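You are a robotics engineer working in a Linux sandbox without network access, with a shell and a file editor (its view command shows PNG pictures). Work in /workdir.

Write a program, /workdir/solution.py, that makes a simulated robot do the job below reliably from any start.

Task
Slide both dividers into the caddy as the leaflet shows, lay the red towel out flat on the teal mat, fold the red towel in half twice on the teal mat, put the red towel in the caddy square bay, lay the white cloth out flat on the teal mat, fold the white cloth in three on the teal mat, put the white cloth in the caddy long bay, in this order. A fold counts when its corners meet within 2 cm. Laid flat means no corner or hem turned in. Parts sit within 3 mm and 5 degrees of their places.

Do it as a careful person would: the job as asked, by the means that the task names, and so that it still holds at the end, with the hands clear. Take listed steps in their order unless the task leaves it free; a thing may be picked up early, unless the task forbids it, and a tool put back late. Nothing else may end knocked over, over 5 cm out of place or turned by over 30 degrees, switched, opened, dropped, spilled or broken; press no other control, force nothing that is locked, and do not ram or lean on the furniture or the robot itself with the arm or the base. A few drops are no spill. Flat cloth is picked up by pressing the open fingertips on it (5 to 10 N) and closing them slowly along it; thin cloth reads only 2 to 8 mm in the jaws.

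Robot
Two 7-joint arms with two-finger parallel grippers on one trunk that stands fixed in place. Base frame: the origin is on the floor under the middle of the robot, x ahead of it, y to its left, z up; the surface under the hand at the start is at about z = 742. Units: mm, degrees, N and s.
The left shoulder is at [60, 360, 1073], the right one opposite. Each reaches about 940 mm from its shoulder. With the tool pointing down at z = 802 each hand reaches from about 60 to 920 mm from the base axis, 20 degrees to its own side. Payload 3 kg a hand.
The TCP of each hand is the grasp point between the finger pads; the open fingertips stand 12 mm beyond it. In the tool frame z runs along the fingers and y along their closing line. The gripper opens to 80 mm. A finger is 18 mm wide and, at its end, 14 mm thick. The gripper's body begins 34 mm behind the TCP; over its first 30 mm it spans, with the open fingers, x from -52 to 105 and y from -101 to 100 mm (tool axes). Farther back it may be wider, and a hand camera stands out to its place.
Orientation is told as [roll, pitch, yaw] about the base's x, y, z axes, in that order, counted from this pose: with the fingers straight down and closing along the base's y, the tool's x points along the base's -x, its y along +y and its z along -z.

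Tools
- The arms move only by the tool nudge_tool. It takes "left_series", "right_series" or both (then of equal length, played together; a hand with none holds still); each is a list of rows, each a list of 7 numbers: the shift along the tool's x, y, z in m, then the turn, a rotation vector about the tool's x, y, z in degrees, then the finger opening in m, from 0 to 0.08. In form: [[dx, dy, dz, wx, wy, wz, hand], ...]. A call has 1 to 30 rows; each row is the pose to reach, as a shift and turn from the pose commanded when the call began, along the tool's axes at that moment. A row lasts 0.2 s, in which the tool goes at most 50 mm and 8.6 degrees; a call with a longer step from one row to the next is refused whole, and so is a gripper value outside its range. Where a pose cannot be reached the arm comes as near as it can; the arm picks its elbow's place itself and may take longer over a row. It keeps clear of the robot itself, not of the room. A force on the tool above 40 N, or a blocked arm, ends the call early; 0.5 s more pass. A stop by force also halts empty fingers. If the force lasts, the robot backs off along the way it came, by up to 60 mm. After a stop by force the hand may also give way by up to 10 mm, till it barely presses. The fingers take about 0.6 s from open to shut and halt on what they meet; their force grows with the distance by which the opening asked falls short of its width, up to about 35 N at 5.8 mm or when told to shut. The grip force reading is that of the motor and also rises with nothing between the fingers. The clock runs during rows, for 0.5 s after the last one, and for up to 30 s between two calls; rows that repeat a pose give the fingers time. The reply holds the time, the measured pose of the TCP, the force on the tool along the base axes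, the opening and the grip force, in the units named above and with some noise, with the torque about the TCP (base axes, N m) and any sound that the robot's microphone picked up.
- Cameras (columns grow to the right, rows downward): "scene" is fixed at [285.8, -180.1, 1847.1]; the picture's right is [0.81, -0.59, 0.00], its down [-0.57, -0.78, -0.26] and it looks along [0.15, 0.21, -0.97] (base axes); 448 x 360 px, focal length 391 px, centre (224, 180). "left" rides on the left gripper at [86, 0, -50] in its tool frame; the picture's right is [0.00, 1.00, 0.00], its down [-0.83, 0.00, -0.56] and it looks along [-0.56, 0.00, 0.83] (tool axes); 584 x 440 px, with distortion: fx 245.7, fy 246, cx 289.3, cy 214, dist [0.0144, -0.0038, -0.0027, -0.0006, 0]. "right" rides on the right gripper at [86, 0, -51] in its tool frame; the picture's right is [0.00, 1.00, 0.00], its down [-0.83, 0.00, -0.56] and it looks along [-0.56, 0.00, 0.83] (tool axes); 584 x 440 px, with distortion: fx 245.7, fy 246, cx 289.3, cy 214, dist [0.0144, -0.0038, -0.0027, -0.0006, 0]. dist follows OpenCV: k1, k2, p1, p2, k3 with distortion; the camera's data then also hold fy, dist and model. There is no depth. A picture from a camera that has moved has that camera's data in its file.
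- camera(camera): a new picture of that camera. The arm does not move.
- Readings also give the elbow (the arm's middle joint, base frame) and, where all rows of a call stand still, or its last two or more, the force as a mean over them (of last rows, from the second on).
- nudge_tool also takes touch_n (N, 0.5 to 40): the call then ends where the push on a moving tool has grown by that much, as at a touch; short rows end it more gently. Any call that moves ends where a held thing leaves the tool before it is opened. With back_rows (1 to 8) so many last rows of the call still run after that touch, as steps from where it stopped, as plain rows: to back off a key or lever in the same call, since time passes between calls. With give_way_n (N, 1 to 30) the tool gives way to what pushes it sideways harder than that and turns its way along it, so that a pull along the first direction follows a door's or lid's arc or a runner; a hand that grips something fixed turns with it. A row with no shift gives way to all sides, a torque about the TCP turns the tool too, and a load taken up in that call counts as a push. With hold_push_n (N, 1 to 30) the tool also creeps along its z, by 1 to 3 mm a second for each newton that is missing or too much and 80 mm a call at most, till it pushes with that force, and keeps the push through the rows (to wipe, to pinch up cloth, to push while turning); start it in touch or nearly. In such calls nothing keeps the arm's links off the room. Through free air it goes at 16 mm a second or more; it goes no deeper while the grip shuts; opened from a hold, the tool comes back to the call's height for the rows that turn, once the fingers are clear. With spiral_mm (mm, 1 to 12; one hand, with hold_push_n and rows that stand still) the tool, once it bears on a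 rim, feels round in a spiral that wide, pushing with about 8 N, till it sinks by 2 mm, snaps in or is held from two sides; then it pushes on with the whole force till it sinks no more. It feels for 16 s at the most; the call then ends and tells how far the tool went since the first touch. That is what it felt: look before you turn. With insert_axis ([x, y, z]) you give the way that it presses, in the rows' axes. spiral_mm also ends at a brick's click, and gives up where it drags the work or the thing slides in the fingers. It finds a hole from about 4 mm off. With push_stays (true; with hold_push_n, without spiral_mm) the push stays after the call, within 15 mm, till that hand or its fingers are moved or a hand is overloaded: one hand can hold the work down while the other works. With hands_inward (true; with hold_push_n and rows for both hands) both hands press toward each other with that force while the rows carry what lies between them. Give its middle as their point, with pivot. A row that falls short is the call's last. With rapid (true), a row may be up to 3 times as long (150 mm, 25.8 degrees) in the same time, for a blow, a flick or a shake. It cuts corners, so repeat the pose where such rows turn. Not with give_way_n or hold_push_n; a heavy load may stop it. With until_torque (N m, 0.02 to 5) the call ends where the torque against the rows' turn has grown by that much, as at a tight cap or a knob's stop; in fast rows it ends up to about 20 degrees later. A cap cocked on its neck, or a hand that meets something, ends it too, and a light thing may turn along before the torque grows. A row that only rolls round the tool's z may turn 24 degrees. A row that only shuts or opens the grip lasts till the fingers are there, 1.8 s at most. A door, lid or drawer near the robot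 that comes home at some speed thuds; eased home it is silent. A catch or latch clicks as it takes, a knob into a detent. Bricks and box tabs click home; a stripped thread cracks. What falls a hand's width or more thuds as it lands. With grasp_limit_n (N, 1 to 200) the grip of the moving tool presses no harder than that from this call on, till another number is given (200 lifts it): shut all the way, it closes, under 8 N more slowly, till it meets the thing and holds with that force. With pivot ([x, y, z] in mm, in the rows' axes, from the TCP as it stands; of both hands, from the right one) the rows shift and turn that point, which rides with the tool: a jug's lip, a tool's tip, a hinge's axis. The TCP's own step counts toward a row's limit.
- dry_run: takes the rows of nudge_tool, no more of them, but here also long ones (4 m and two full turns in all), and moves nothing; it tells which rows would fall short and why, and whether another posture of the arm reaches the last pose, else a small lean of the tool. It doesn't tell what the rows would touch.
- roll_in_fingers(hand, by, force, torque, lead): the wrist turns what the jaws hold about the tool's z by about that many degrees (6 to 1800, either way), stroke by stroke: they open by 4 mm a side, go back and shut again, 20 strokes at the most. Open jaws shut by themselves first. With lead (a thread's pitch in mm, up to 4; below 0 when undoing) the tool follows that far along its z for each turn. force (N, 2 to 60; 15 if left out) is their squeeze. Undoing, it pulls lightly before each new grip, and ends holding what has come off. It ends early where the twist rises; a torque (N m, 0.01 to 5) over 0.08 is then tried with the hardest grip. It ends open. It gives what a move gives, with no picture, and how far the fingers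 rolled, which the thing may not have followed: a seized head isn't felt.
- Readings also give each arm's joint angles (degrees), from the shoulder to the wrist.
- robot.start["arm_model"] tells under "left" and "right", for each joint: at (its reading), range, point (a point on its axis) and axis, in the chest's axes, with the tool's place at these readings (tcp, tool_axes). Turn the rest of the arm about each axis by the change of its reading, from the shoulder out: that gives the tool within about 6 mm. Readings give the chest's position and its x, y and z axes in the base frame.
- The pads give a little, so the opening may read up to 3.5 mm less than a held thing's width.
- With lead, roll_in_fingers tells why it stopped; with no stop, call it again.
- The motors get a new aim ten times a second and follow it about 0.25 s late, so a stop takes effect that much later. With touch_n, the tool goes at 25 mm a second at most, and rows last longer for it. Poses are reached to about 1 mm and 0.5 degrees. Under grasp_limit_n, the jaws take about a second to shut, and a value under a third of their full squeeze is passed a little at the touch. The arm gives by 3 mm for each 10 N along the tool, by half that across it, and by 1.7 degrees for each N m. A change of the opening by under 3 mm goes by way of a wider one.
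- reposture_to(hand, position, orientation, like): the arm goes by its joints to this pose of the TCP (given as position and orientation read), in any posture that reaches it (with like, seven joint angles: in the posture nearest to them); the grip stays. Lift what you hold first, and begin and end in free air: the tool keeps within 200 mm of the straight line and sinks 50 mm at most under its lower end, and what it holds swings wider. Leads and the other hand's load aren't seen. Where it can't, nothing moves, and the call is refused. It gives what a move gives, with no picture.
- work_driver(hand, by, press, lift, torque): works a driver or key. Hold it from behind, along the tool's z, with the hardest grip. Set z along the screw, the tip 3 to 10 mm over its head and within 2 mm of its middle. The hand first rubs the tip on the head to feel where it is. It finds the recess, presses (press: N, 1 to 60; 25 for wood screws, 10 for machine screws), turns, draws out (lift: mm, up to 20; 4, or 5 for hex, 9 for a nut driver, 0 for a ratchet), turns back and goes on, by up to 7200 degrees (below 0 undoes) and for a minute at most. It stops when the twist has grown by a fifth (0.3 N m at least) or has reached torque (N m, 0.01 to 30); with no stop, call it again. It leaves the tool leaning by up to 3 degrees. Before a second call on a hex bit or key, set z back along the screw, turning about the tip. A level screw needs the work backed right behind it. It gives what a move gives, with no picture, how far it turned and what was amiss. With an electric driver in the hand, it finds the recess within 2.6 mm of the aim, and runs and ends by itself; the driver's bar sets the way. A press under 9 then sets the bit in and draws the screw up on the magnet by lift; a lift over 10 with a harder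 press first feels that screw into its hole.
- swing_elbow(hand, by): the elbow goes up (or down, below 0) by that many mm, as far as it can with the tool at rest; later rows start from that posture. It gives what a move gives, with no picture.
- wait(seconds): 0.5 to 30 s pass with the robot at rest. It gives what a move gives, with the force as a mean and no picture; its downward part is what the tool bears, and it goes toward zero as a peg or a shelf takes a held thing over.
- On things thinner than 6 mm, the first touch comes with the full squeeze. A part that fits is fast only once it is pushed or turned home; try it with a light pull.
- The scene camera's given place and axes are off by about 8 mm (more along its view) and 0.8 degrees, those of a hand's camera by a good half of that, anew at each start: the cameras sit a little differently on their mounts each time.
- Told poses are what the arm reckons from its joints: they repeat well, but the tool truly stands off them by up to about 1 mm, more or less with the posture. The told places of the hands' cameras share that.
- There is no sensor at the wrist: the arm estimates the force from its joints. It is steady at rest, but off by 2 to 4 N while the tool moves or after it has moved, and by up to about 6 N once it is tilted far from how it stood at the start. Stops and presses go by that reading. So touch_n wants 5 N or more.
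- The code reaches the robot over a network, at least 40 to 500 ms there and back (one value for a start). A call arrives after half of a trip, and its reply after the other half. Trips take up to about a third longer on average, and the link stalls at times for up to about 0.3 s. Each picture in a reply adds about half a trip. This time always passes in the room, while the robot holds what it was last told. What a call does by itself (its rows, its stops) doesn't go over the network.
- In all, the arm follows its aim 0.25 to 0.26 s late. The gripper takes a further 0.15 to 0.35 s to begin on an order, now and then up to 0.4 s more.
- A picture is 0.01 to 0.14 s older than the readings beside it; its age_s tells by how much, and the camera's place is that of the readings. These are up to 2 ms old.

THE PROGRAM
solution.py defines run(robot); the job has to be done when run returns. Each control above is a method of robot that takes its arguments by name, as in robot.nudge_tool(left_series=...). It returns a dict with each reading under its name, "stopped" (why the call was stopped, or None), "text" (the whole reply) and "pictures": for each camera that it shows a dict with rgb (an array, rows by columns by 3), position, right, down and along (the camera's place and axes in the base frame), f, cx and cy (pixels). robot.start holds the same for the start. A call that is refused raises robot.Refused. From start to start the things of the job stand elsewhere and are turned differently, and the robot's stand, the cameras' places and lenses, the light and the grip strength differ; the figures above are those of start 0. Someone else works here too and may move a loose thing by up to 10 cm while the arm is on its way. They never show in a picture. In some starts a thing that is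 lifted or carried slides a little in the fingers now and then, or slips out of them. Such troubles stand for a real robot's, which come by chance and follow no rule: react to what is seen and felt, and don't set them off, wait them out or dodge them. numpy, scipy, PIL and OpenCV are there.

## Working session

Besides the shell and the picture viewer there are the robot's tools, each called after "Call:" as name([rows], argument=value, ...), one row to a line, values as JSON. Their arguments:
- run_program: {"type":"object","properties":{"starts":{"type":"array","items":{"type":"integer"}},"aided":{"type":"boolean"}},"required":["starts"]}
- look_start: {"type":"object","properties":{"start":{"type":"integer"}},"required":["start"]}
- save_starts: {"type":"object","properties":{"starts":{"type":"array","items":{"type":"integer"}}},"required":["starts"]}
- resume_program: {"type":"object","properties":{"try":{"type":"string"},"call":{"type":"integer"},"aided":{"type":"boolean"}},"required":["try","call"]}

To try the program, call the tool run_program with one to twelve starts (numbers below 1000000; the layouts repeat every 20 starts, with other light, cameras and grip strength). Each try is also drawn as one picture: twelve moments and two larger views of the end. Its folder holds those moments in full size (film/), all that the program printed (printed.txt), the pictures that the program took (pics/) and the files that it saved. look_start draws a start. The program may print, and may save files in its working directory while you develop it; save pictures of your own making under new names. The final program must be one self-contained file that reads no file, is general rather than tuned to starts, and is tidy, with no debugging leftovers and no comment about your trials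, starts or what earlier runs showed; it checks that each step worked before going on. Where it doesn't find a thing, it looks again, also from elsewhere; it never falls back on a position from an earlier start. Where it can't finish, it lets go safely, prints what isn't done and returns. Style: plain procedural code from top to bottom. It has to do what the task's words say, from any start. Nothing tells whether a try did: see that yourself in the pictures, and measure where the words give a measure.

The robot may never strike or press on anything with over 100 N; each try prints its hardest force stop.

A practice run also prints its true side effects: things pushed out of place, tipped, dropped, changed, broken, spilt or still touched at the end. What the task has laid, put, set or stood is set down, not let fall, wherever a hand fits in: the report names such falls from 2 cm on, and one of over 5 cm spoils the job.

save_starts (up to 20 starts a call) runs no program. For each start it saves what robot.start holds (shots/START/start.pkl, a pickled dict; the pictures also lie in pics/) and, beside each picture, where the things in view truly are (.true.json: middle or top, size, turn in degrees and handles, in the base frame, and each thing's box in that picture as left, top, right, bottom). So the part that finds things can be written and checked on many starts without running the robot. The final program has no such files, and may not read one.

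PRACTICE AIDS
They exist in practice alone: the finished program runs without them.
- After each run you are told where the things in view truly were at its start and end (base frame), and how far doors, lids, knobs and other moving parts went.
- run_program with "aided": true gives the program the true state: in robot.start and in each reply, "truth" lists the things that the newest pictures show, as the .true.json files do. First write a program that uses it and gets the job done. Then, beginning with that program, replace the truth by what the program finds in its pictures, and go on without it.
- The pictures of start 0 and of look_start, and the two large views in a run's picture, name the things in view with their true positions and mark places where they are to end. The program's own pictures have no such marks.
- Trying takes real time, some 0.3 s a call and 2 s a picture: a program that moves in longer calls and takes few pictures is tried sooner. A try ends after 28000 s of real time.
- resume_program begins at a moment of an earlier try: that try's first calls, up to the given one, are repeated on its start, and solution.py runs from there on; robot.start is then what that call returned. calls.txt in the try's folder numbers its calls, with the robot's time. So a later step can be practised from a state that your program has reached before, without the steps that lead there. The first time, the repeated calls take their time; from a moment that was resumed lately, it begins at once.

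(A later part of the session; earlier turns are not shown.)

```bash
cd /workdir/dev; cat p65_bay.py; cat e39.py; cat e38.py; cat dbg.py
```

```text
# ---------------------------------------------------------------- stowing cloth

def bay_span(colour):
    """The near right and far left corners of a cloth's bay, in the caddy's own axes."""
    inner, half = CADDY_SIZE / 2 - CADDY_WALL, DIVIDER_THICKNESS / 2
    if colour == "red":
        return np.array([[-inner, LONG_SLOT + half], [SHORT_SLOT - half, inner]])
    return np.array([[-inner, -inner], [inner, LONG_SLOT - half]])


def bay_middle(colour):
    return in_caddy(STATE["caddy"], *bay_span(colour).mean(axis=0))


def from_caddy(xy):
    """A point in the caddy's own axes."""
    along = towards(STATE["caddy"]["angle"])
    return (xy - STATE["caddy"]["middle"]) @ np.column_stack([along, across(along)])


def square_poses(middle, height, turn):
    """Waypoints for both hands at the ends of the folded towel's far edge; near the right shoulder they lean ahead."""
    lean = np.interp(stretch_to("right", middle - 51 * across(towards(turn))), (300, 390), (22, 0))
    points = {}
    for hand, (place, pose) in side_by_side(middle, 102, height, turn).items():
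        pose = leaning(pose, towards(turn), lean)
        points[hand] = (place - TIP * UP - TIP * pose[:, 2], pose)
    return points


def stow_square(cloth):
    """Take the folded towel by both ends of its closed far edge, and trail it over the near rim into the square bay."""
    (ahead, left), corners, border, bite = cloth_axes(cloth), square_corners(cloth), cloth["border"], TUNE["hbite"]
    inside = (corners[1, 1] + corners[1, -1]) / 2 - 30 * ahead
    inside = (edge_point(border, inside, left) + edge_point(border, inside, -left)) / 2 - 2 * left
    poses = square_poses(inside, 0, heading(ahead))
    pinch({hand: scoop_grip(edge_point(border, inside + 51 * SIDE[hand] * left, ahead, 9.0), -ahead, poses[hand][1], bite, 3.8)
           for hand in HANDS})
    held = sum(position(hand) + TIP * axes(hand)[:, 2] for hand in HANDS)[:2] / 2
    hanging = np.linalg.norm(edge_point(border, held, -ahead) - held)
    turn = wrapped(STATE["caddy"]["angle"], 0, 90)
    way, bay, high = towards(turn), bay_middle("red"), hanging + CADDY_HEIGHT + 40
    carry(together(square_poses(held - 0.15 * hanging * ahead, 0.6 * hanging, heading(ahead)),
                   square_poses(held, high, heading(ahead))), step=16.0)
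    log("square", held, hanging); tshow(STATE["cloth"], "hang")  #D
    carry(together(square_poses(bay - 60 * way + 130 * across(way), high, turn),
                   square_poses(bay - 106 * way, high, turn)), step=18.0, rest=2)
    steps = [(-106, hanging + 24), (-80, max(hanging - 5, 66)), (-52, 52), (-18, 26), ((hanging - bite) / 2 + 10, 16)]
    carry(together(*[square_poses(bay + along * way, height, turn) for along, height in steps]), step=12.0, rest=1)
    show("stow"); tshow(STATE["cloth"], "hang")  #D
    drop_edge(HANDS, way, 52.0)
    lift_clear(HANDS)
    move({"left": (position("left") + at(120 * across(way), 0),)})


def strip_poses(middle, gap, height, turn, share):
    """Waypoints for the hands at the two ends of the strip; by this share they lean apart, to pass one behind the other."""
    points = {}
    for hand, lean in (("left", 14), ("right", -12)):
        pose = leaning(turned(turn - 90 * SIDE[hand]), towards(turn), share * lean)
        tips = at(middle + gap / 2 * SIDE[hand] * across(towards(turn)), STATE["mat"]["z"] + height)
        points[hand] = (tips - TIP * pose[:, 2], pose)
    return points


def stow_strip(cloth):
    """Take the folded cloth by both ends of its near edge and trail it into the long bay, the right elbow out of the left arm's way."""
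    (ahead, left), corners, border, bite = cloth_axes(cloth), square_corners(cloth), cloth["border"], TUNE["sbite"]
    edges = {hand: edge_point(border, corners[-1, SIDE[hand]] - 25 * SIDE[hand] * left, -ahead, 9.0) for hand in HANDS}
    pinch({hand: scoop_grip(edges[hand], ahead, turned(heading(ahead) - 90 * SIDE[hand]), bite, TUNE["sthick"]) for hand in HANDS})
    tips = {hand: (position(hand) + TIP * axes(hand)[:, 2])[:2] for hand in HANDS}
    held, gap = (tips["left"] + tips["right"]) / 2, np.linalg.norm(tips["left"] - tips["right"])
    hanging = np.linalg.norm(edge_point(border, held, ahead) - held)
    turn = wrapped(STATE["caddy"]["angle"], 0, 180) + 90
    way, bay, high = -towards(turn), bay_middle("white"), hanging + CADDY_HEIGHT + 55
    carry(together(strip_poses(held, gap, 50, heading(ahead), 0.0),
                   strip_poses(on_mat(-10, from_mat(held)[1]), gap, high, heading(ahead), 0.0)), step=16.0)
    log("strip", gap, hanging); tshow(STATE["cloth"], "hang")  #D
    halfway = strip_poses(STATE["caddy"]["middle"] - 65 * way - 20 * across(way), gap, high, turn - 55, 0.4)
    nearly = strip_poses(bay - 50 * way, gap, high, turn - 30, 0.6)
    carry(halfway, step=18.0)
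    STATE["reading"] = STATE["robot"].swing_elbow(hand="right", by=-60)
    carry(together(nearly, strip_poses(bay - 62 * way, gap, high, turn - 10, 0.8),
                   strip_poses(bay - 62 * way, gap, hanging + 56, turn, 0.8)), step=18.0, rest=2)
    end = (hanging - bite) / 2 + TUNE["send"]
    steps = ((-42, 62, 0.8), (-36, 44, 0.75), (end - 8, 22, 0.7), (end, 18, 0.7))
    carry(together(*[strip_poses(bay + along * way, gap, height, turn, share) for along, height, share in steps]), step=10.0, rest=1)
    show("stow"); tshow(STATE["cloth"], "hang")  #D
    drop_edge(HANDS, way, 50.0)
    move({hand: (position(hand) + 80 * UP,) for hand in HANDS}, step=16.0)
    move({"left": [nearly["left"], halfway["left"]]})


def follow_caddy():
    """See where the caddy stands by now."""
    park("right")
    caddy = fit_caddy(look("right"), STATE["caddy"])
    log("follow", caddy and caddy["middle"], caddy and caddy["angle"]); tshow("caddy")  #D
    if caddy is None:
        find_caddy()
    else:
        STATE["caddy"] = caddy


def spot_stowed(view, colour):
    """The outline of the cloth that lies in or over its bay, or None."""
    chart = plan(view, STATE["mat"]["z"] + 12, STATE["caddy"]["middle"], 260)
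    places, (low, high) = from_caddy(chart["origin"] + np.moveaxis(np.indices(chart["seen"].shape), 0, -1)), bay_span(colour)
    bay = np.all((places > low) & (places < high), axis=-1)
    shade = cv2.GaussianBlur(chart["rgb"][..., 0 if colour == "red" else 1], (0, 0), 1.0)
    dark, pale = np.percentile(shade[bay], (10, 92))
    if colour == "red":
        mask = colour_mask(chart["rgb"], "red") & (shade > 0.42 * pale)
    else:
        mask = colour_mask(chart["rgb"], "grey") & (shade > max(0.67 * pale, 1.8 * dark)) & (np.abs(places).max(axis=-1) < CADDY_SIZE / 2 + 20)
    for part in blobs(ndimage.binary_closing(ndimage.binary_opening(mask & chart["seen"], iterations=3), iterations=4), 3000):
        if np.sum(part & bay) > 1500:
            border = resampled(outline(chart, part))
            return dict(box_of(border), border=border)
    return None


def see_stowed(colour):
    park("left")
    follow_caddy()
    stowed = spot_stowed(look_down("right", bay_middle(colour), 340), colour)
    log("CLOTH", _N[0], "END", bay_middle(colour), stowed and [round(float(stowed[k])) for k in ("length", "width", "gap")], stowed and stowed["area"] / 676); tshow(CLOTH_NAME[colour]); tshow("caddy")  #D
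    return stowed


def within_bay(cloth, colour):
    places, (low, high) = from_caddy(cloth["border"]), bay_span(colour)
    return bool(np.all((places > low - 14) & (places < high + 14)))


def take_out(cloth, colour):
    """Lift a badly stowed cloth out of its bay by one corner, and trail it onto the mat; returns its new middle."""
    hand, turn, (low, high) = "left" if colour == "red" else "right", wrapped(STATE["caddy"]["angle"], 0, 180), bay_span(colour)
    feet = np.array([a * 36 * towards(turn) + b * 10 * across(towards(turn)) for a in (-1, 1) for b in (-1, 1)])
    spots = [in_caddy(STATE["caddy"], along, left)
             for along in np.arange(low[0] + 50, high[0] - 50, 5) for left in np.arange(low[1] + 22, high[1] - 22, 5)]
    for spot in sorted(spots, key=lambda spot: SIDE[hand] * spot @ towards(turn - 45)):
        grip = face_grip(spot, turned(turn - 90 * SIDE[hand]), 48.0)
        if on_cloth(cloth["border"], spot + feet) and in_reach(hand, grip):
            log("TAKEOUT", spot)  #D
            return shake_loose(hand, grip)
    raise Trouble("the fingers have no room to take it out")
def run(robot):
    import traceback
    dbegin(robot); v=variant(robot)
    k=[0,1,2,3,4,5,6,8,9,10,13,16].index(v)
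    quickstate(); CAP[0]=640; CAP[1]=1170; col='red'
    var=dict(goff=(-16.,-4.)[k%2], **[dict(tug=10.,ch=8.),dict(tug=0.,ch=7.),dict(tug=0.,ch=10.,short=6.)][k//2%3], ih=(7.,10.)[k//6], fout=(0.,8.)[(k//2+k)%2])
    try:
        park('right'); calibrate('left')
        TUNE.update(var); log('VAR',col,var); STATE['cloth']=CLOTH_NAME[col]
        ahead=towards(0)
        cloth=flatten(col,find_cloth(col),ahead,False)
        f1=see_cloth(col,fold_in_half(cloth)); dcloth(col,f1,'F1')
        cloth=see_cloth(col,fold_again(f1)); dcloth(col,cloth,'F2')
        for h,p in ((TUNE['ih'],0),(7.,5.)):
            brush_corners(f1,h,p); cloth=see_cloth(col,cloth['middle']); dcloth(col,cloth,'F2')
        st=stow(col,cloth)
    except Exception as t:
        print('FAILED',t); log('FAILED',traceback.format_exc()[-500:] if not isinstance(t,(Trouble,TimeoutError)) else t); show()
def run(robot):
    import traceback
    dbegin(robot); v=variant(robot)
    k=[0,1,2,3,4,5,6,8,9,10,13,16].index(v)
    quickstate(); CAP[0]=640; CAP[1]=1560
    if k<6:
        col='red'
        var=[dict(),dict(fout=0.,hbite=50.),dict(fheight=6.,fstroke=30.,hbite=58.),dict(fover=2.,fskew=3.,fout=14.),dict(fstroke=40.,fover=2.),dict(fheight=6.,fout=0.,fstroke=26.,fover=6.)][k]
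    else:
        col='white'
        var=[dict(),dict(sbite=58.),dict(wwide=52.,wskew=4.),dict(wwide=60.,sbite=56.,sthick=2.4),dict(wskew=0.,sbite=52.,sthick=2.0),dict(wback=14.,sbite=60.,sthick=2.4,send=10.)][k-6]
    try:
        try: quick_dividers()
        except Trouble as t: log('DIV',t); set_grip({'left':40.0})
        if col=='white': quick_red_away()
        park('right'); calibrate('left')
        TUNE.update(var); log('VAR',col,var); STATE['cloth']=CLOTH_NAME[col]
        ahead=towards(0)
        cloth,ok=fold_up(col,flatten(col,find_cloth(col),ahead*(col=='red'),False),0.0)
        log('FOLDOK',ok)
        if not ok and (k%2 or not has_size(cloth,FOLDED_SIZES[col][-1],2)):
            log('BADFOLD'); cloth,ok=fold_up(col,flatten(col,cloth['middle'],4*ahead,True),0.5); log('FOLDOK',ok)
        st=stow(col,cloth); log('STOWOK',st and (within_bay(st,col),has_size(st,STOWED_SIZE[col],2)))
        take_out(st,col)
        cloth,ok=fold_up(col,flatten(col,find_cloth(col),np.zeros(2),False),0.5); log('FOLDOK',ok)
    except Exception as t:
        print('FAILED',t); log('FAILED',traceback.format_exc()[-500:] if not isinstance(t,(Trouble,TimeoutError)) else t); show()


# ---- debugging helpers (not part of the final program)
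import pickle, time, json
_T0 = time.time()
_STARTS = [[440.7, 390.9, 1061.3, 482.9, -54.1, 1009.8], [567.7, 380.4, 1040.0, 558.8, -120.7, 1001.8], [484.6, 297.8, 989.7, 409.2, -33.4, 1062.1], [543.4, 417.4, 992.3, 481.3, -61.7, 1011.0], [444.5, 288.9, 980.6, 482.6, -48.0, 1041.8], [448.1, 360.9, 1049.0, 538.0, -112.3, 989.2], [492.8, 434.7, 1067.6, 621.3, -107.8, 1082.1], [507.5, 372.0, 1026.2, 482.2, -53.0, 1015.3], [522.2, 314.7, 1016.4, 407.7, -43.5, 1079.7], [492.3, 339.7, 1021.4, 600.6, -125.3, 1082.4], [548.1, 420.9, 1014.2, 406.9, -55.6, 1047.4], [482.6, 345.3, 1042.8, 408.4, -41.6, 1068.1], [538.2, 365.0, 1080.3, 478.6, -78.6, 1016.0], [399.6, 351.4, 1047.3, 577.4, -138.1, 985.7], [511.2, 396.5, 981.2, 581.6, -145.9, 1032.3], [469.8, 300.3, 1062.8, 667.0, -125.9, 1005.1], [430.6, 339.7, 1015.6, 409.0, -33.8, 1086.0], [574.8, 385.6, 1053.0, 409.4, -35.6, 1048.1], [544.4, 383.7, 1066.9, 615.1, -102.4, 1083.8], [452.5, 311.0, 1042.3, 614.8, -114.5, 1047.4]]
def variant(robot):
    p = np.array(robot.start["left_position"] + robot.start["right_position"])
    return int(np.argmin([np.linalg.norm(p - q) for q in _STARTS]))
def log(*a):
    with open("log.txt", "a") as f:
        print("[%.0f|%.0f]" % (STATE["reading"]["time"], time.time() - _T0), *[np.round(x, 1).tolist() if isinstance(x, (np.ndarray, float, np.floating)) else x for x in a], file=f)
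def show(tag="", hands=HANDS):
    r = STATE["reading"]
    log(tag, *[f"{h[0]}: {r[h+'_position']} {r[h+'_orientation']} F{r[h+'_wrist_force']} w{r[h+'_grip_width']} g{r[h+'_grasp_force']}" for h in hands], r["stopped"] or "")
def tfind(name, r=None):
    for t in (r or STATE["reading"]).get("truth") or []:
        if t["name"] == name: return t
def tshow(name, tag=""):
    t = tfind(name)
    if t and "own_corners" in t: log(tag, name, [[int(v) for v in c] for c in t["own_corners"]], "open", 100*t["lies_open"], "top", t["top_z"])
    elif t: log(tag, name, t.get("centre"), t.get("yaw"), t.get("tilt"))
    return t
def shot(cam, name):
    r = STATE["robot"].camera(camera=cam)
    q = dict(r["pictures"][cam]); q["truth"] = r.get("truth"); q["cam"] = cam
    q["read"] = {k: v for k, v in STATE["reading"].items() if k not in ("pictures", "truth", "arm_model")}
    pickle.dump(q, open(name + ".pkl", "wb"))
    if r.get("truth"): STATE["reading"]["truth"] = r["truth"]
    return q
def dbegin(robot):
    STATE.update(robot=robot, reading=robot.start, grip={h: (0.0 if robot.start[h + "_grasp_force"] > 10 else robot.start[h + "_grip_width"]) for h in HANDS})
    STATE.update(balance={h: np.ones(3, np.float32) for h in HANDS}, mount={h: np.zeros(6) for h in HANDS}, mat={"z": SURFACE})
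_N = [0]
def look(hand):
    _N[0] += 1
    r = STATE["robot"].camera(camera=hand)
    q = dict(r["pictures"][hand]); q["truth"] = r.get("truth"); q["cam"] = hand
    q["read"] = {k: v for k, v in STATE["reading"].items() if k not in ("pictures", "truth", "arm_model")}
    q["state"] = {k: v for k, v in STATE.items() if k not in ("robot", "reading")}
    import sys
    q["caller"] = [sys._getframe(k).f_code.co_name for k in (1, 2)]
    pickle.dump(q, open("v%03d.pkl" % _N[0], "wb"))
    if r.get("truth"): STATE["reading"]["truth"] = r["truth"]
    log("look", _N[0], hand, *q["caller"])
    return view_of(q, hand)
def watch_arm():
    j = np.radians(STATE["reading"]["left_joint angles"]); m = 316 * np.sin(-j[1]) * np.sin(j[0])
    if m > 105: log("WALL", int(m), position("left").astype(int).tolist(), np.degrees(j).astype(int).tolist())
def dcloth(colour, b, tag=""):
    log("CLOTH", _N[0], tag, b["middle"], b["angle"], "LxW", b["length"], b["width"], "gap", b["gap"], "area%", 100 * b["area"] / CLOTH_SIDE ** 2)
    tshow(CLOTH_NAME[colour])
def quick(robot):
    """Stand-in for the survey: one calibration of the left camera."""
    STATE["mat"] = {"middle": np.array([525.0, 40.0]), "angle": 0.0, "length": 340.0, "width": 320.0, "z": 742.0}
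    STATE["caddy"] = {"middle": np.array([510.0, -295.0]), "angle": 0.0}
    park("right"); calibrate("left")
def quickstate():
    STATE["mat"] = {"middle": np.array([525.0, 40.0]), "angle": 0.0, "length": 340.0, "width": 320.0, "z": 742.0}
    STATE["caddy"] = {"middle": np.array([510.0, -295.0]), "angle": 0.0}
def quick_dividers():
    """Open loop, for cloth experiments only."""
    park("right")
    for kind, y in (("long", 472.5), ("short", 417.0)):
        plate = standing_plate(kind, (510.0, y), 0.0, 794.0); goal = seated_plate(kind)
        held = take_standing("left", plate, goal)
        hover, pose = hand_for(held, goal, 70)
        go({"left": [(at(position("left"), hover[2]),), (hover, pose)]}, step=40.0)
        settle("left", *hand_for(held, goal, 42))
        move({"left": hand_for(held, goal, -2)}, step=5.0, touch_n=9); show("put " + kind, ["left"])
        set_grip({"left": 20.0}); go({"left": (position("left") + 90 * UP,)})
def quick_red_away():
    grip = {"start": np.array([449.0, 309.0]), "end": np.array([449.0, 309.0]), "wide": 70.0, "pose": turned(-45)}
    pinch({"left": grip})
    move({"left": [(np.array([449.0, 309.0, 1000.0]),), (np.array([450.0, -225.0, 1000.0]), turned(-45)), (np.array([450.0, -225.0, 830.0]),)]})
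    set_grip({"left": 60.0}); move({"left": (np.array([450.0, -225.0, 980.0]),)})
CAP = [1e9, 4000]
_watch = watch_arm
def watch_arm():
    _watch()
    if STATE["reading"]["time"] > CAP[0] or time.time() - _T0 > CAP[1]: raise TimeoutError("cap")
```

```bash
cd /workdir; cat /tmp/f1b.py; python3 /tmp/seq.py 48 | head -150
```

```text
exec(open('/workdir/dev/off.py').read())
ims=[]; tags=sys.argv[1].split(',')
for spec in sys.argv[2:]:
    r,s=spec.split('/'); d=f'runs/{int(r):03d}_start{s}'
    for l in [l.split() for l in open(d+'/log.txt')]:
      if l[1:2]==['CLOTH'] and l[3] in tags:
        v=loadv(d,int(l[2])); txt=' '.join(l); mid=np.array(eval(txt[txt.index('[',2):txt.index(']',txt.index('[',2))+1]))
        H=int(os.environ.get('H',160))
        c=plan(v,746,mid,H,H/160); im=c['rgb']; im=np.clip(255*(im/np.percentile(im,99.5))**1.0,0,255).astype(np.uint8).copy()
        for t in v['truth'].values():
            for k,p in enumerate(t.get('own_corners',[])): cv2.circle(im,tuple(int(x) for x in ((np.array(p[:2])-c['origin'])*160/H)[::-1]),3,[(0,255,0),(255,255,0),(0,255,255),(255,255,255)][k])
        im=im[::-1,::-1].copy(); cv2.putText(im,spec+l[3],(2,12),0,0.45,(255,255,0),1); ims.append(im)
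tile(ims,4,'v/a.png')
== 0 
 VAR  red {goff: -16.0,tug: 10.0,ch: 8.0,ih: 7.0,fout: 0.0}@20|36 (27.8/31) LAY J p2.6,4.0 WALL (53.8/59) LAYe p2.4,2.8 (90.0/96) SMOOTH (95.2/100) p2.4,2.6 
   F1@240|847 265x136 g15 a48.5 [[376,187,752],[377,-68,743],[373,-65,755],[378,185,758]] pairs 7 13 p3.6 
   F2@274|993 137x136 g23 a24.1 [[375,187,745],[385,185,773],[386,207,743],[370,177,749]] spread 37 
   F2@293|1059 160x138 g17 a28.1 [[375,187,746],[372,247,747],[368,229,741],[373,182,747]] spread 65 
   F2@315|1141 172x132 g17 a30.1 [[375,187,746],[377,278,747],[366,244,741],[373,183,747]] spread 95 <FAILED cap@332|1176>
== 1 
 VAR  red {goff: -4.0,tug: 10.0,ch: 8.0,ih: 7.0,fout: 8.0}@20|34 (28.1/31) LAY p3.1,3.5 WALL (59.7/64) LAYe p2.7,2.3 (89.4/96) SMOOTH (94.8/100) p3.1,2.3 
   F1@235|828 265x135 g14 a49.0 [[371,189,747],[376,-69,743],[365,-64,749],[369,182,753]] pairs 9 13 p4.3 
   F2@270|973 138x132 g21 a23.2 [[371,189,746],[389,197,773],[384,197,743],[368,184,750]] spread 34 
   F2@288|1040 166x132 g32 a27.3 [[371,189,743],[371,266,761],[385,274,741],[367,197,744]] spread 86 
   F2@310|1117 182x134 g19 a31.7 [[371,189,743],[376,300,761],[392,305,741],[371,209,741]] spread 118 <FAILED cap@330|1206>
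== 2 
 VAR  red {goff: -16.0,tug: 0.0,ch: 7.0,ih: 7.0,fout: 8.0}@18|39 (28.2/31) LAY p2.9,4.3 WALL (56.8/61) LAYe p2.9,3.2 (90.6/98) SMOOTH (95.7/100) p2.9,2.5 
   F1@215|788 267x132 g14 a47.2 [[376,188,751],[377,-66,751],[372,-66,753],[377,178,761]] pairs 5 14 p6.5 
   F2@244|933 141x133 g23 a23.2 [[376,188,749],[398,191,764],[390,212,753],[373,184,753]] spread 33 
   F2@260|991 150x134 g35 a24.4 [[375,189,745],[384,246,760],[371,255,747],[378,202,742]] spread 66 
   F2@280|1046 153x134 g32 a24.8 [[375,189,745],[377,262,760],[364,270,747],[380,205,743]] spread 82 p4.0,7.9 WALL <FAILED cap@307|1193>
== 3 
 VAR  red {goff: -4.0,tug: 0.0,ch: 7.0,ih: 7.0,fout: 0.0}@17|31 (28.4/31) LAY p3.1,7.7 WALL (60.7/65) LAYe p2.5,2.7 (91.4/98) SMOOTH (96.1/100) p2.5,2.5 
   F1@203|728 263x135 g16 a48.7 [[375,190,743],[376,-68,743],[357,-55,743],[379,187,757]] pairs 15 23 p5.0 
   F2@231|871 136x134 g16 a24.2 [[375,190,743],[388,187,753],[377,186,757],[376,193,749]] spread 17 
   F2@246|923 150x137 g15 a27.0 [[375,190,743],[387,250,741],[372,211,747],[378,198,743]] spread 61 
   F2@265|978 170x141 g26 a29.4 [[375,190,743],[391,283,741],[362,221,747],[379,200,743]] spread 94 p3.4,8.6 WALL <FAILED cap@297|1171>
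== 4 
 VAR  red {goff: -16.0,tug: 0.0,ch: 10.0,short: 6.0,ih: 7.0,fout: 0.0}@19|30 (27.9/31) LAY p3.2,3.2 WALL (59.7/64) LAYe p2.8,3.0 (92.6/98) p2.5,3.0 
   F1@202|722 265x145 g15 a51.9 [[399,189,746],[403,-65,743],[387,-67,754],[386,181,760]] pairs 20 21 p4.5 
   F2@232|868 143x134 g12 a26.6 [[400,189,748],[402,161,758],[386,177,758],[376,177,750]] spread 32 
   F2@249|920 154x140 g36 a27.5 [[399,189,745],[403,225,748],[379,186,754],[375,178,747]] spread 55 
   F2@270|972 156x155 g36 a30.6 [[399,189,745],[403,253,751],[373,212,747],[374,178,744]] spread 81 p3.8,8.5 WALL <FAILED cap@312|1225>
== 5 
 VAR  red {goff: -4.0,tug: 0.0,ch: 10.0,short: 6.0,ih: 7.0,fout: 8.0}@18|35 (28.2/31) LAY p4.8,7.2 WALL (61.6/65) LAYe p3.0,2.8 (94.6/100) p2.5,2.8 
   F1@195|706 269x137 g16 a49.5 [[398,175,750],[404,-80,743],[403,-82,756],[382,166,743]] pairs 13 20 p3.8 
   F2@230|866 140x132 g15 a24.8 [[397,175,749],[399,152,776],[419,170,751],[379,161,743]] spread 42 
   F2@247|923 142x142 g22 a26.7 [[397,175,743],[396,206,766],[393,207,743],[377,165,743]] spread 51 
   F2@267|979 159x142 g21 a30.0 [[397,175,744],[397,239,759],[389,232,741],[378,172,743]] spread 71 p6.5,6.5 <STOP stopped in row 2 (left hand): the arm was blocked (arm near the o@290|1080> <FAILED cap@300|1171>
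== 6 
 VAR  red {goff: -16.0,tug: 10.0,ch: 8.0,ih: 10.0,fout: 8.0}@18|37 (28.6/31) LAY p2.7,3.3 WALL (64.1/67) LAYe p2.4,2.7 (91.5/97) SMOOTH (96.4/100) p2.4,2.4 
   F1@208|744 268x136 g14 a49.0 [[373,187,746],[378,-71,749],[373,-67,752],[376,180,759]] pairs 7 15 p3.6 
   F2@239|911 144x135 g27 a22.4 [[373,187,745],[385,192,769],[396,214,758],[374,187,756]] spread 38 
   F2@255|967 161x136 g18 a28.5 [[373,187,743],[377,251,758],[393,258,742],[373,190,746]] spread 74 
   F2@275|1027 173x134 g19 a30.5 [[373,187,743],[378,281,754],[393,282,741],[374,199,744]] spread 97 p3.6,4.5 WALL <FAILED cap@308|1232>
== 8 
 VAR  red {goff: -4.0,tug: 10.0,ch: 8.0,ih: 10.0,fout: 0.0}@19|42 (28.4/31) LAY p2.9,10.6 WALL (65.2/70) LAYe p2.1,2.7 (92.4/100) SMOOTH (96.7/100) p8.3,2.4 
   F1@234|849 264x134 g12 a48.5 [[377,175,743],[379,-84,743],[357,-70,744],[383,165,753]] pairs 15 26 p4.5 
   F2@267|1009 137x134 g22 a23.5 [[377,175,743],[410,190,761],[379,181,753],[383,180,750]] spread 40 
   F2@285|1053 147x144 g26 a26.8 [[377,175,743],[388,205,749],[362,181,751],[382,181,744]] spread 35 
   F2@306|1131 149x147 g34 a27.3 [[377,175,743],[399,231,741],[360,187,750],[383,184,743]] spread 60 <FAILED cap@328|1220>
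== 9 
 VAR  red {goff: -16.0,tug: 0.0,ch: 7.0,ih: 10.0,fout: 0.0}@18|39 (28.3/31) LAY p2.8,8.7 WALL (61.4/66) LAYe p2.9,2.8 (91.3/96) SMOOTH (96.1/100) p2.5,2.6 
   F1@209|813 266x138 g14 a49.1 [[372,181,750],[380,-77,743],[379,-74,756],[375,177,758]] pairs 9 13 p6.7 
   F2@238|964 134x131 g16 a21.9 [[372,181,750],[383,181,776],[395,195,743],[370,173,756]] spread 38 
   F2@254|1013 163x135 g14 a29.0 [[372,181,747],[370,247,754],[400,245,741],[374,182,748]] spread 70 
   F2@274|1080 184x134 g14 a32.2 [[371,181,744],[360,281,757],[388,282,741],[373,190,744]] spread 102 <FAILED cap@294|1174>
== 10 
 VAR  red {goff: -4.0,tug: 0.0,ch: 7.0,ih: 10.0,fout: 8.0}@19|42 (28.2/31) LAY p3.6,4.0 WALL (57.8/62) LAYe p2.7,10.3 (90.2/94) SMOOTH (96.1/100) p2.7,2.7 
   F1@219|791 267x136 g15 a49.0 [[374,174,743],[395,-82,743],[393,-79,755],[377,172,755]] pairs 13 13 p3.8 
   F2@249|943 138x136 g20 a24.1 [[374,174,743],[375,155,775],[394,168,745],[372,161,747]] spread 38 
   F2@266|995 139x138 g17 a24.4 [[374,174,743],[366,168,763],[393,166,746],[372,161,745]] spread 32 
   F2@287|1054 154x138 g12 a27.6 [[374,174,743],[363,213,755],[390,202,743],[373,172,745]] spread 43 p6.1,4.0 <FAILED cap@314|1200>
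== 13 
 VAR  red {goff: -16.0,tug: 0.0,ch: 10.0,short: 6.0,ih: 10.0,fout: 8.0}@16|35 (28.0/31) LAY J p2.8,3.0 WALL (58.8/62) LAYe p2.8,2.8 (90.2/97) SMOOTH (95.6/100) p2.8,2.5 
   F1@198|759 265x133 g15 a48.2 [[373,186,749],[375,-71,743],[364,-63,747],[379,183,759]] pairs 12 14 p4.6 
   F2@226|910 152x131 g27 a24.1 [[372,186,747],[409,183,775],[404,211,754],[375,181,756]] spread 46 
   F2@241|968 150x136 g22 a26.5 [[372,186,747],[383,210,760],[388,223,747],[375,181,750]] spread 44 
   F2@260|1025 159x137 g14 a28.7 [[372,186,747],[390,243,760],[392,243,744],[376,185,750]] spread 61 p3.7,8.1 <FAILED cap@290|1206>
== 16 
 VAR  red {goff: -4.0,tug: 0.0,ch: 10.0,short: 6.0,ih: 10.0,fout: 0.0}@18|32 (27.8/31) LAY J p2.6,4.1 WALL (51.3/55) LAYe p2.6,5.5 (92.4/100) SMOOTH (93.8/100) p2.6,2.6 
   F1@212|742 266x139 g23 a48.9 [[378,211,749],[362,-45,746],[359,-44,747],[356,199,757]] pairs 3 26 p7.0 
   F2@241|879 148x128 g15 a25.5 [[378,211,749],[373,193,764],[368,202,762],[355,197,754]] spread 27 
   F2@258|926 149x127 g15 a25.4 [[378,211,749],[371,197,756],[367,206,754],[355,197,753]] spread 27 
   F2@277|977 151x138 g24 a26.8 [[377,212,744],[373,231,746],[366,228,746],[353,199,751]] spread 38 p8.1,4.4 WALL <FAILED cap@316|1227>
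```

```bash
cd /workdir; grep -A1 -E "CLOTH [0-9]+ F[12]" runs/048_start*/log.txt | grep "red towel" | awk -F'log.txt' '{print $1, $2}' | cut -c1-170 | awk '{c[$1]++; if (c[$1]<=2) print}'; cat dev/p50_cloth_seeing.py
```

```text
runs/048_start0/ -[240|847]  red towel [[376, 187, 752], [377, -68, 743], [373, -65, 755], [378, 185, 758]] open 54.0 top 760.0
runs/048_start0/ -[274|993]  red towel [[375, 187, 745], [385, 185, 773], [386, 207, 743], [370, 177, 749]] open 27.0 top 787.0
runs/048_start1/ -[235|828]  red towel [[371, 189, 747], [376, -69, 743], [365, -64, 749], [369, 182, 753]] open 51.0 top 759.0
runs/048_start1/ -[270|973]  red towel [[371, 189, 746], [389, 197, 773], [384, 197, 743], [368, 184, 750]] open 26.0 top 792.0
runs/048_start10/ -[219|791]  red towel [[374, 174, 743], [395, -82, 743], [393, -79, 755], [377, 172, 755]] open 53.0 top 760.0
runs/048_start10/ -[249|943]  red towel [[374, 174, 743], [375, 155, 775], [394, 168, 745], [372, 161, 747]] open 26.0 top 775.0
runs/048_start13/ -[198|759]  red towel [[373, 186, 749], [375, -71, 743], [364, -63, 747], [379, 183, 759]] open 53.0 top 761.0
runs/048_start13/ -[226|910]  red towel [[372, 186, 747], [409, 183, 775], [404, 211, 754], [375, 181, 756]] open 27.0 top 787.0
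runs/048_start16/ -[212|742]  red towel [[378, 211, 749], [362, -45, 746], [359, -44, 747], [356, 199, 757]] open 53.0 top 759.0
runs/048_start16/ -[241|879]  red towel [[378, 211, 749], [373, 193, 764], [368, 202, 762], [355, 197, 754]] open 28.0 top 764.0
runs/048_start2/ -[215|788]  red towel [[376, 188, 751], [377, -66, 751], [372, -66, 753], [377, 178, 761]] open 51.0 top 761.0
runs/048_start2/ -[244|933]  red towel [[376, 188, 749], [398, 191, 764], [390, 212, 753], [373, 184, 753]] open 26.0 top 780.0
runs/048_start3/ -[203|728]  red towel [[375, 190, 743], [376, -68, 743], [357, -55, 743], [379, 187, 757]] open 52.0 top 759.0
runs/048_start3/ -[231|871]  red towel [[375, 190, 743], [388, 187, 753], [377, 186, 757], [376, 193, 749]] open 27.0 top 783.0
runs/048_start4/ -[202|722]  red towel [[399, 189, 746], [403, -65, 743], [387, -67, 754], [386, 181, 760]] open 56.0 top 760.0
runs/048_start4/ -[232|868]  red towel [[400, 189, 748], [402, 161, 758], [386, 177, 758], [376, 177, 750]] open 30.0 top 771.0
runs/048_start5/ -[195|706]  red towel [[398, 175, 750], [404, -80, 743], [403, -82, 756], [382, 166, 743]] open 54.0 top 759.0
runs/048_start5/ -[230|866]  red towel [[397, 175, 749], [399, 152, 776], [419, 170, 751], [379, 161, 743]] open 28.0 top 776.0
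runs/048_start6/ -[208|744]  red towel [[373, 187, 746], [378, -71, 749], [373, -67, 752], [376, 180, 759]] open 54.0 top 760.0
runs/048_start6/ -[239|911]  red towel [[373, 187, 745], [385, 192, 769], [396, 214, 758], [374, 187, 756]] open 25.0 top 795.0
runs/048_start8/ -[234|849]  red towel [[377, 175, 743], [379, -84, 743], [357, -70, 744], [383, 165, 753]] open 53.0 top 758.0
runs/048_start8/ -[267|1009]  red towel [[377, 175, 743], [410, 190, 761], [379, 181, 753], [383, 180, 750]] open 26.0 top 789.0
runs/048_start9/ -[209|813]  red towel [[372, 181, 750], [380, -77, 743], [379, -74, 756], [375, 177, 758]] open 52.0 top 760.0
runs/048_start9/ -[238|964]  red towel [[372, 181, 750], [383, 181, 776], [395, 195, 743], [370, 173, 756]] open 24.0 top 777.0


# ---------------------------------------------------------------- seeing cloth

def white_mask(chart):
    """What is pale and colourless on the bench, leaving out the caddy and whatever stands behind the mat."""
    grey = colour_mask(chart["rgb"], "grey")
    parts = blobs(ndimage.binary_opening(~grey & chart["seen"] & (chart["rgb"].sum(axis=-1) > 90), iterations=3), 3000)
    if not parts:
        return np.zeros_like(grey)
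    coloured, bench = np.any(parts, axis=0), np.zeros(grey.shape, np.uint8)
    cv2.fillConvexPoly(bench, cv2.convexHull(np.argwhere(coloured)[:, ::-1].astype(np.int32)), 1)
    size = CADDY_SIZE + 6
    for box in (box_corners(STATE["caddy"]["middle"], STATE["caddy"]["angle"], size, size, 0),
                box_corners(on_mat(MAT_SIZE[0] / 2 + 208, 0), mat_heading(), 400, MAT_SIZE[1], 0)):
        cv2.fillConvexPoly(bench, np.int32((box[:, :2] - chart["origin"]) / chart["grain"])[:, ::-1], 0)
    return grey & (bench > 0) & (chart["rgb"][..., 1] > 0.7 * np.median(chart["rgb"][coloured, 1]))


def spot_cloth(views, colour):
    """The cloth's outline and shading, and whether all of it shows; glare, which moves from view to view, drops out."""
    middle = np.mean([view["place"] for view in views], axis=0)
    charts = [plan(view, STATE["mat"]["z"] + 2, middle, 380) for view in views]
    chart, seen = charts[0], np.all([chart["seen"] for chart in charts], axis=0)
    masks = [colour_mask(chart["rgb"], "red") if colour == "red" else white_mask(chart) for chart in charts]
    mask = ndimage.binary_opening(np.all(masks, axis=0) & seen, iterations=2)
    hidden = ~ndimage.binary_erosion(seen, iterations=3)
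    shade = np.log(cv2.GaussianBlur(chart["rgb"].sum(axis=2), (0, 0), 1.0) + 20)
    found = []
    for part in blobs(mask, 6000)[:4]:
        part = cv2.morphologyEx(part.astype(np.uint8), cv2.MORPH_CLOSE, cv2.getStructuringElement(cv2.MORPH_ELLIPSE, (17, 17))) > 0
        border = resampled(outline(chart, part))
        inner = ndimage.binary_erosion(ndimage.binary_fill_holes(part), iterations=5)
        if box_round(border)[2] < 1.55 * CLOTH_SIDE and box_round(border)[3] > 45:
            found.append(dict(box_of(border), border=border, whole=not (part & hidden).any(),
                              points=chart["origin"] + np.argwhere(inner), shades=shade[inner]))
    return max(found, key=lambda cloth: cloth["whole"], default=None)


def see_cloth(colour, near):
    """Look down on the cloth, which is thought to lie near this point."""
    for _ in range(4):
        hand = "left" if near[1] > -170 else "right"
        park(other(hand))
        asides = (80, -80) if colour == "white" and np.abs(from_mat(near)).max() > 70 else (0,)
        found = spot_cloth([look_down(hand, np.minimum(near + [0, aside], [620, 440]), 380) for aside in asides], colour)
        cloth = found or search(lambda view: spot_cloth([view], colour), CLOTH_NAME[colour])
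        if found and cloth["whole"] and np.linalg.norm(cloth["middle"] - near) < 110:
            return cloth
        near = cloth["middle"]
    raise Trouble(f"the {CLOTH_NAME[colour]} is not seen whole")


def box_of(border):
    """The least rectangle round an outline, and how far its worst corner is from the outline."""
    middle, angle, length, width = box_round(border)
    gaps = [np.linalg.norm(border - corner[:2], axis=1).min() for corner in box_corners(middle, angle, length, width, 0)]
    return {"middle": middle, "angle": angle, "length": length, "width": width, "gap": max(gaps),
            "area": cv2.contourArea(border.astype(np.float32))}


def unevenness(cloth, point, radius):
    """How much the cloth's shading varies round a point: about 0 where it lies smooth, 1 or more at a fold."""
    shades = cloth["shades"][np.linalg.norm(cloth["points"] - point, axis=1) < radius]
    return math.log((shades.std() + 0.004) / 0.016) if len(shades) > 20 else 2.0


def resampled(border, spacing=1.0):
    """A closed line, smoothed and with evenly spaced points."""
    border = ndimage.gaussian_filter1d(border.astype(float), 1.2, axis=0, mode="wrap")
    loop = np.vstack([border, border[:1]])
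    run = np.concatenate([[0.0], np.cumsum(np.linalg.norm(np.diff(loop, axis=0), axis=1))])
    marks = np.arange(0, run[-1], spacing)
    return np.column_stack([np.interp(marks, run, loop[:, k]) for k in (0, 1)])


def corners_of(cloth):
    """The tips of an outline, in order round it, each with the two edges that leave it and a mark for how like a true corner it is."""
    border, count = cloth["border"], len(cloth["border"])
    ahead, behind = np.roll(border, -14, axis=0) - border, border - np.roll(border, 14, axis=0)
    bend = np.degrees(np.arctan2(behind[:, 0] * ahead[:, 1] - behind[:, 1] * ahead[:, 0], np.sum(ahead * behind, axis=1)))
    corners = []
    for k in np.flatnonzero((bend > 42) & (bend == ndimage.maximum_filter1d(bend, 25, mode="wrap"))):
        edges, waviness = [], 0.0
        for way in (1, -1):
            points = border[(k + way * np.arange(4, 30)) % count]
            direction = np.linalg.svd(points - points.mean(axis=0), full_matrices=False)[2][0]
            direction *= np.sign(direction @ (points[-1] - points[0]))
            edges.append((points.mean(axis=0), direction))
            waviness += np.std((points - points.mean(axis=0)) @ across(direction))
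        angle = (heading(edges[1][1]) - heading(edges[0][1])) % 360
        tip, bluntness = border[k], 10.0
        if 30 < angle < 140:
            meeting = edges[0][0] + edges[0][1] * np.linalg.solve(np.column_stack([edges[0][1], -edges[1][1]]), edges[1][0] - edges[0][0])[0]
            bluntness = np.linalg.norm(meeting - tip)
            tip = meeting if bluntness < 4 else tip
        flaw = abs(angle - 88) / 18 + waviness / 2 + max(bluntness - 2, 0) / 6 + 1.4 * unevenness(cloth, tip, 22)
        corners.append({"tip": tip, "index": k, "angle": angle, "inward": towards(heading(edges[0][1]) + angle / 2), "flaw": flaw})
    return corners
```

```bash
cd /workdir; sed -e "s/if l\[1:2\]==\['CLOTH'\] and l\[3\] in tags:/if l[1:2]==['CLOTH'] and l[3] in tags and (spec,l[3]) not in seen and not seen.add((spec,l[3])):/" -e "s/^ims=\[\];/seen=set(); ims=[];/" /tmp/f1b.py > /tmp/f1c.py; H=100 python3 /tmp/f1c.py F2 48/0 48/1 48/2 48/3 48/4 48/5 48/6 48/8 48/9 48/10 48/13 48/16; ls runs/048_start3 runs/048_start3/film | head -60
```

```text
runs/048_start3:
calls.txt
film
film.png
log.txt
pics
printed.txt
solution.py
v001.pkl
v002.pkl
v003.pkl
v004.pkl
v005.pkl
v006.pkl
v007.pkl
v008.pkl
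v009.pkl
v010.pkl
v011.pkl
v012.pkl
v013.pkl
v014.pkl

runs/048_start3/film:
00_0s.png
01_17s.png
02_35s.png
03_60s.png
04_80s.png
05_97s.png
06_127s.png
07_152s.png
08_184s.png
09_217s.png
10_260s.png
11_297s.png
```

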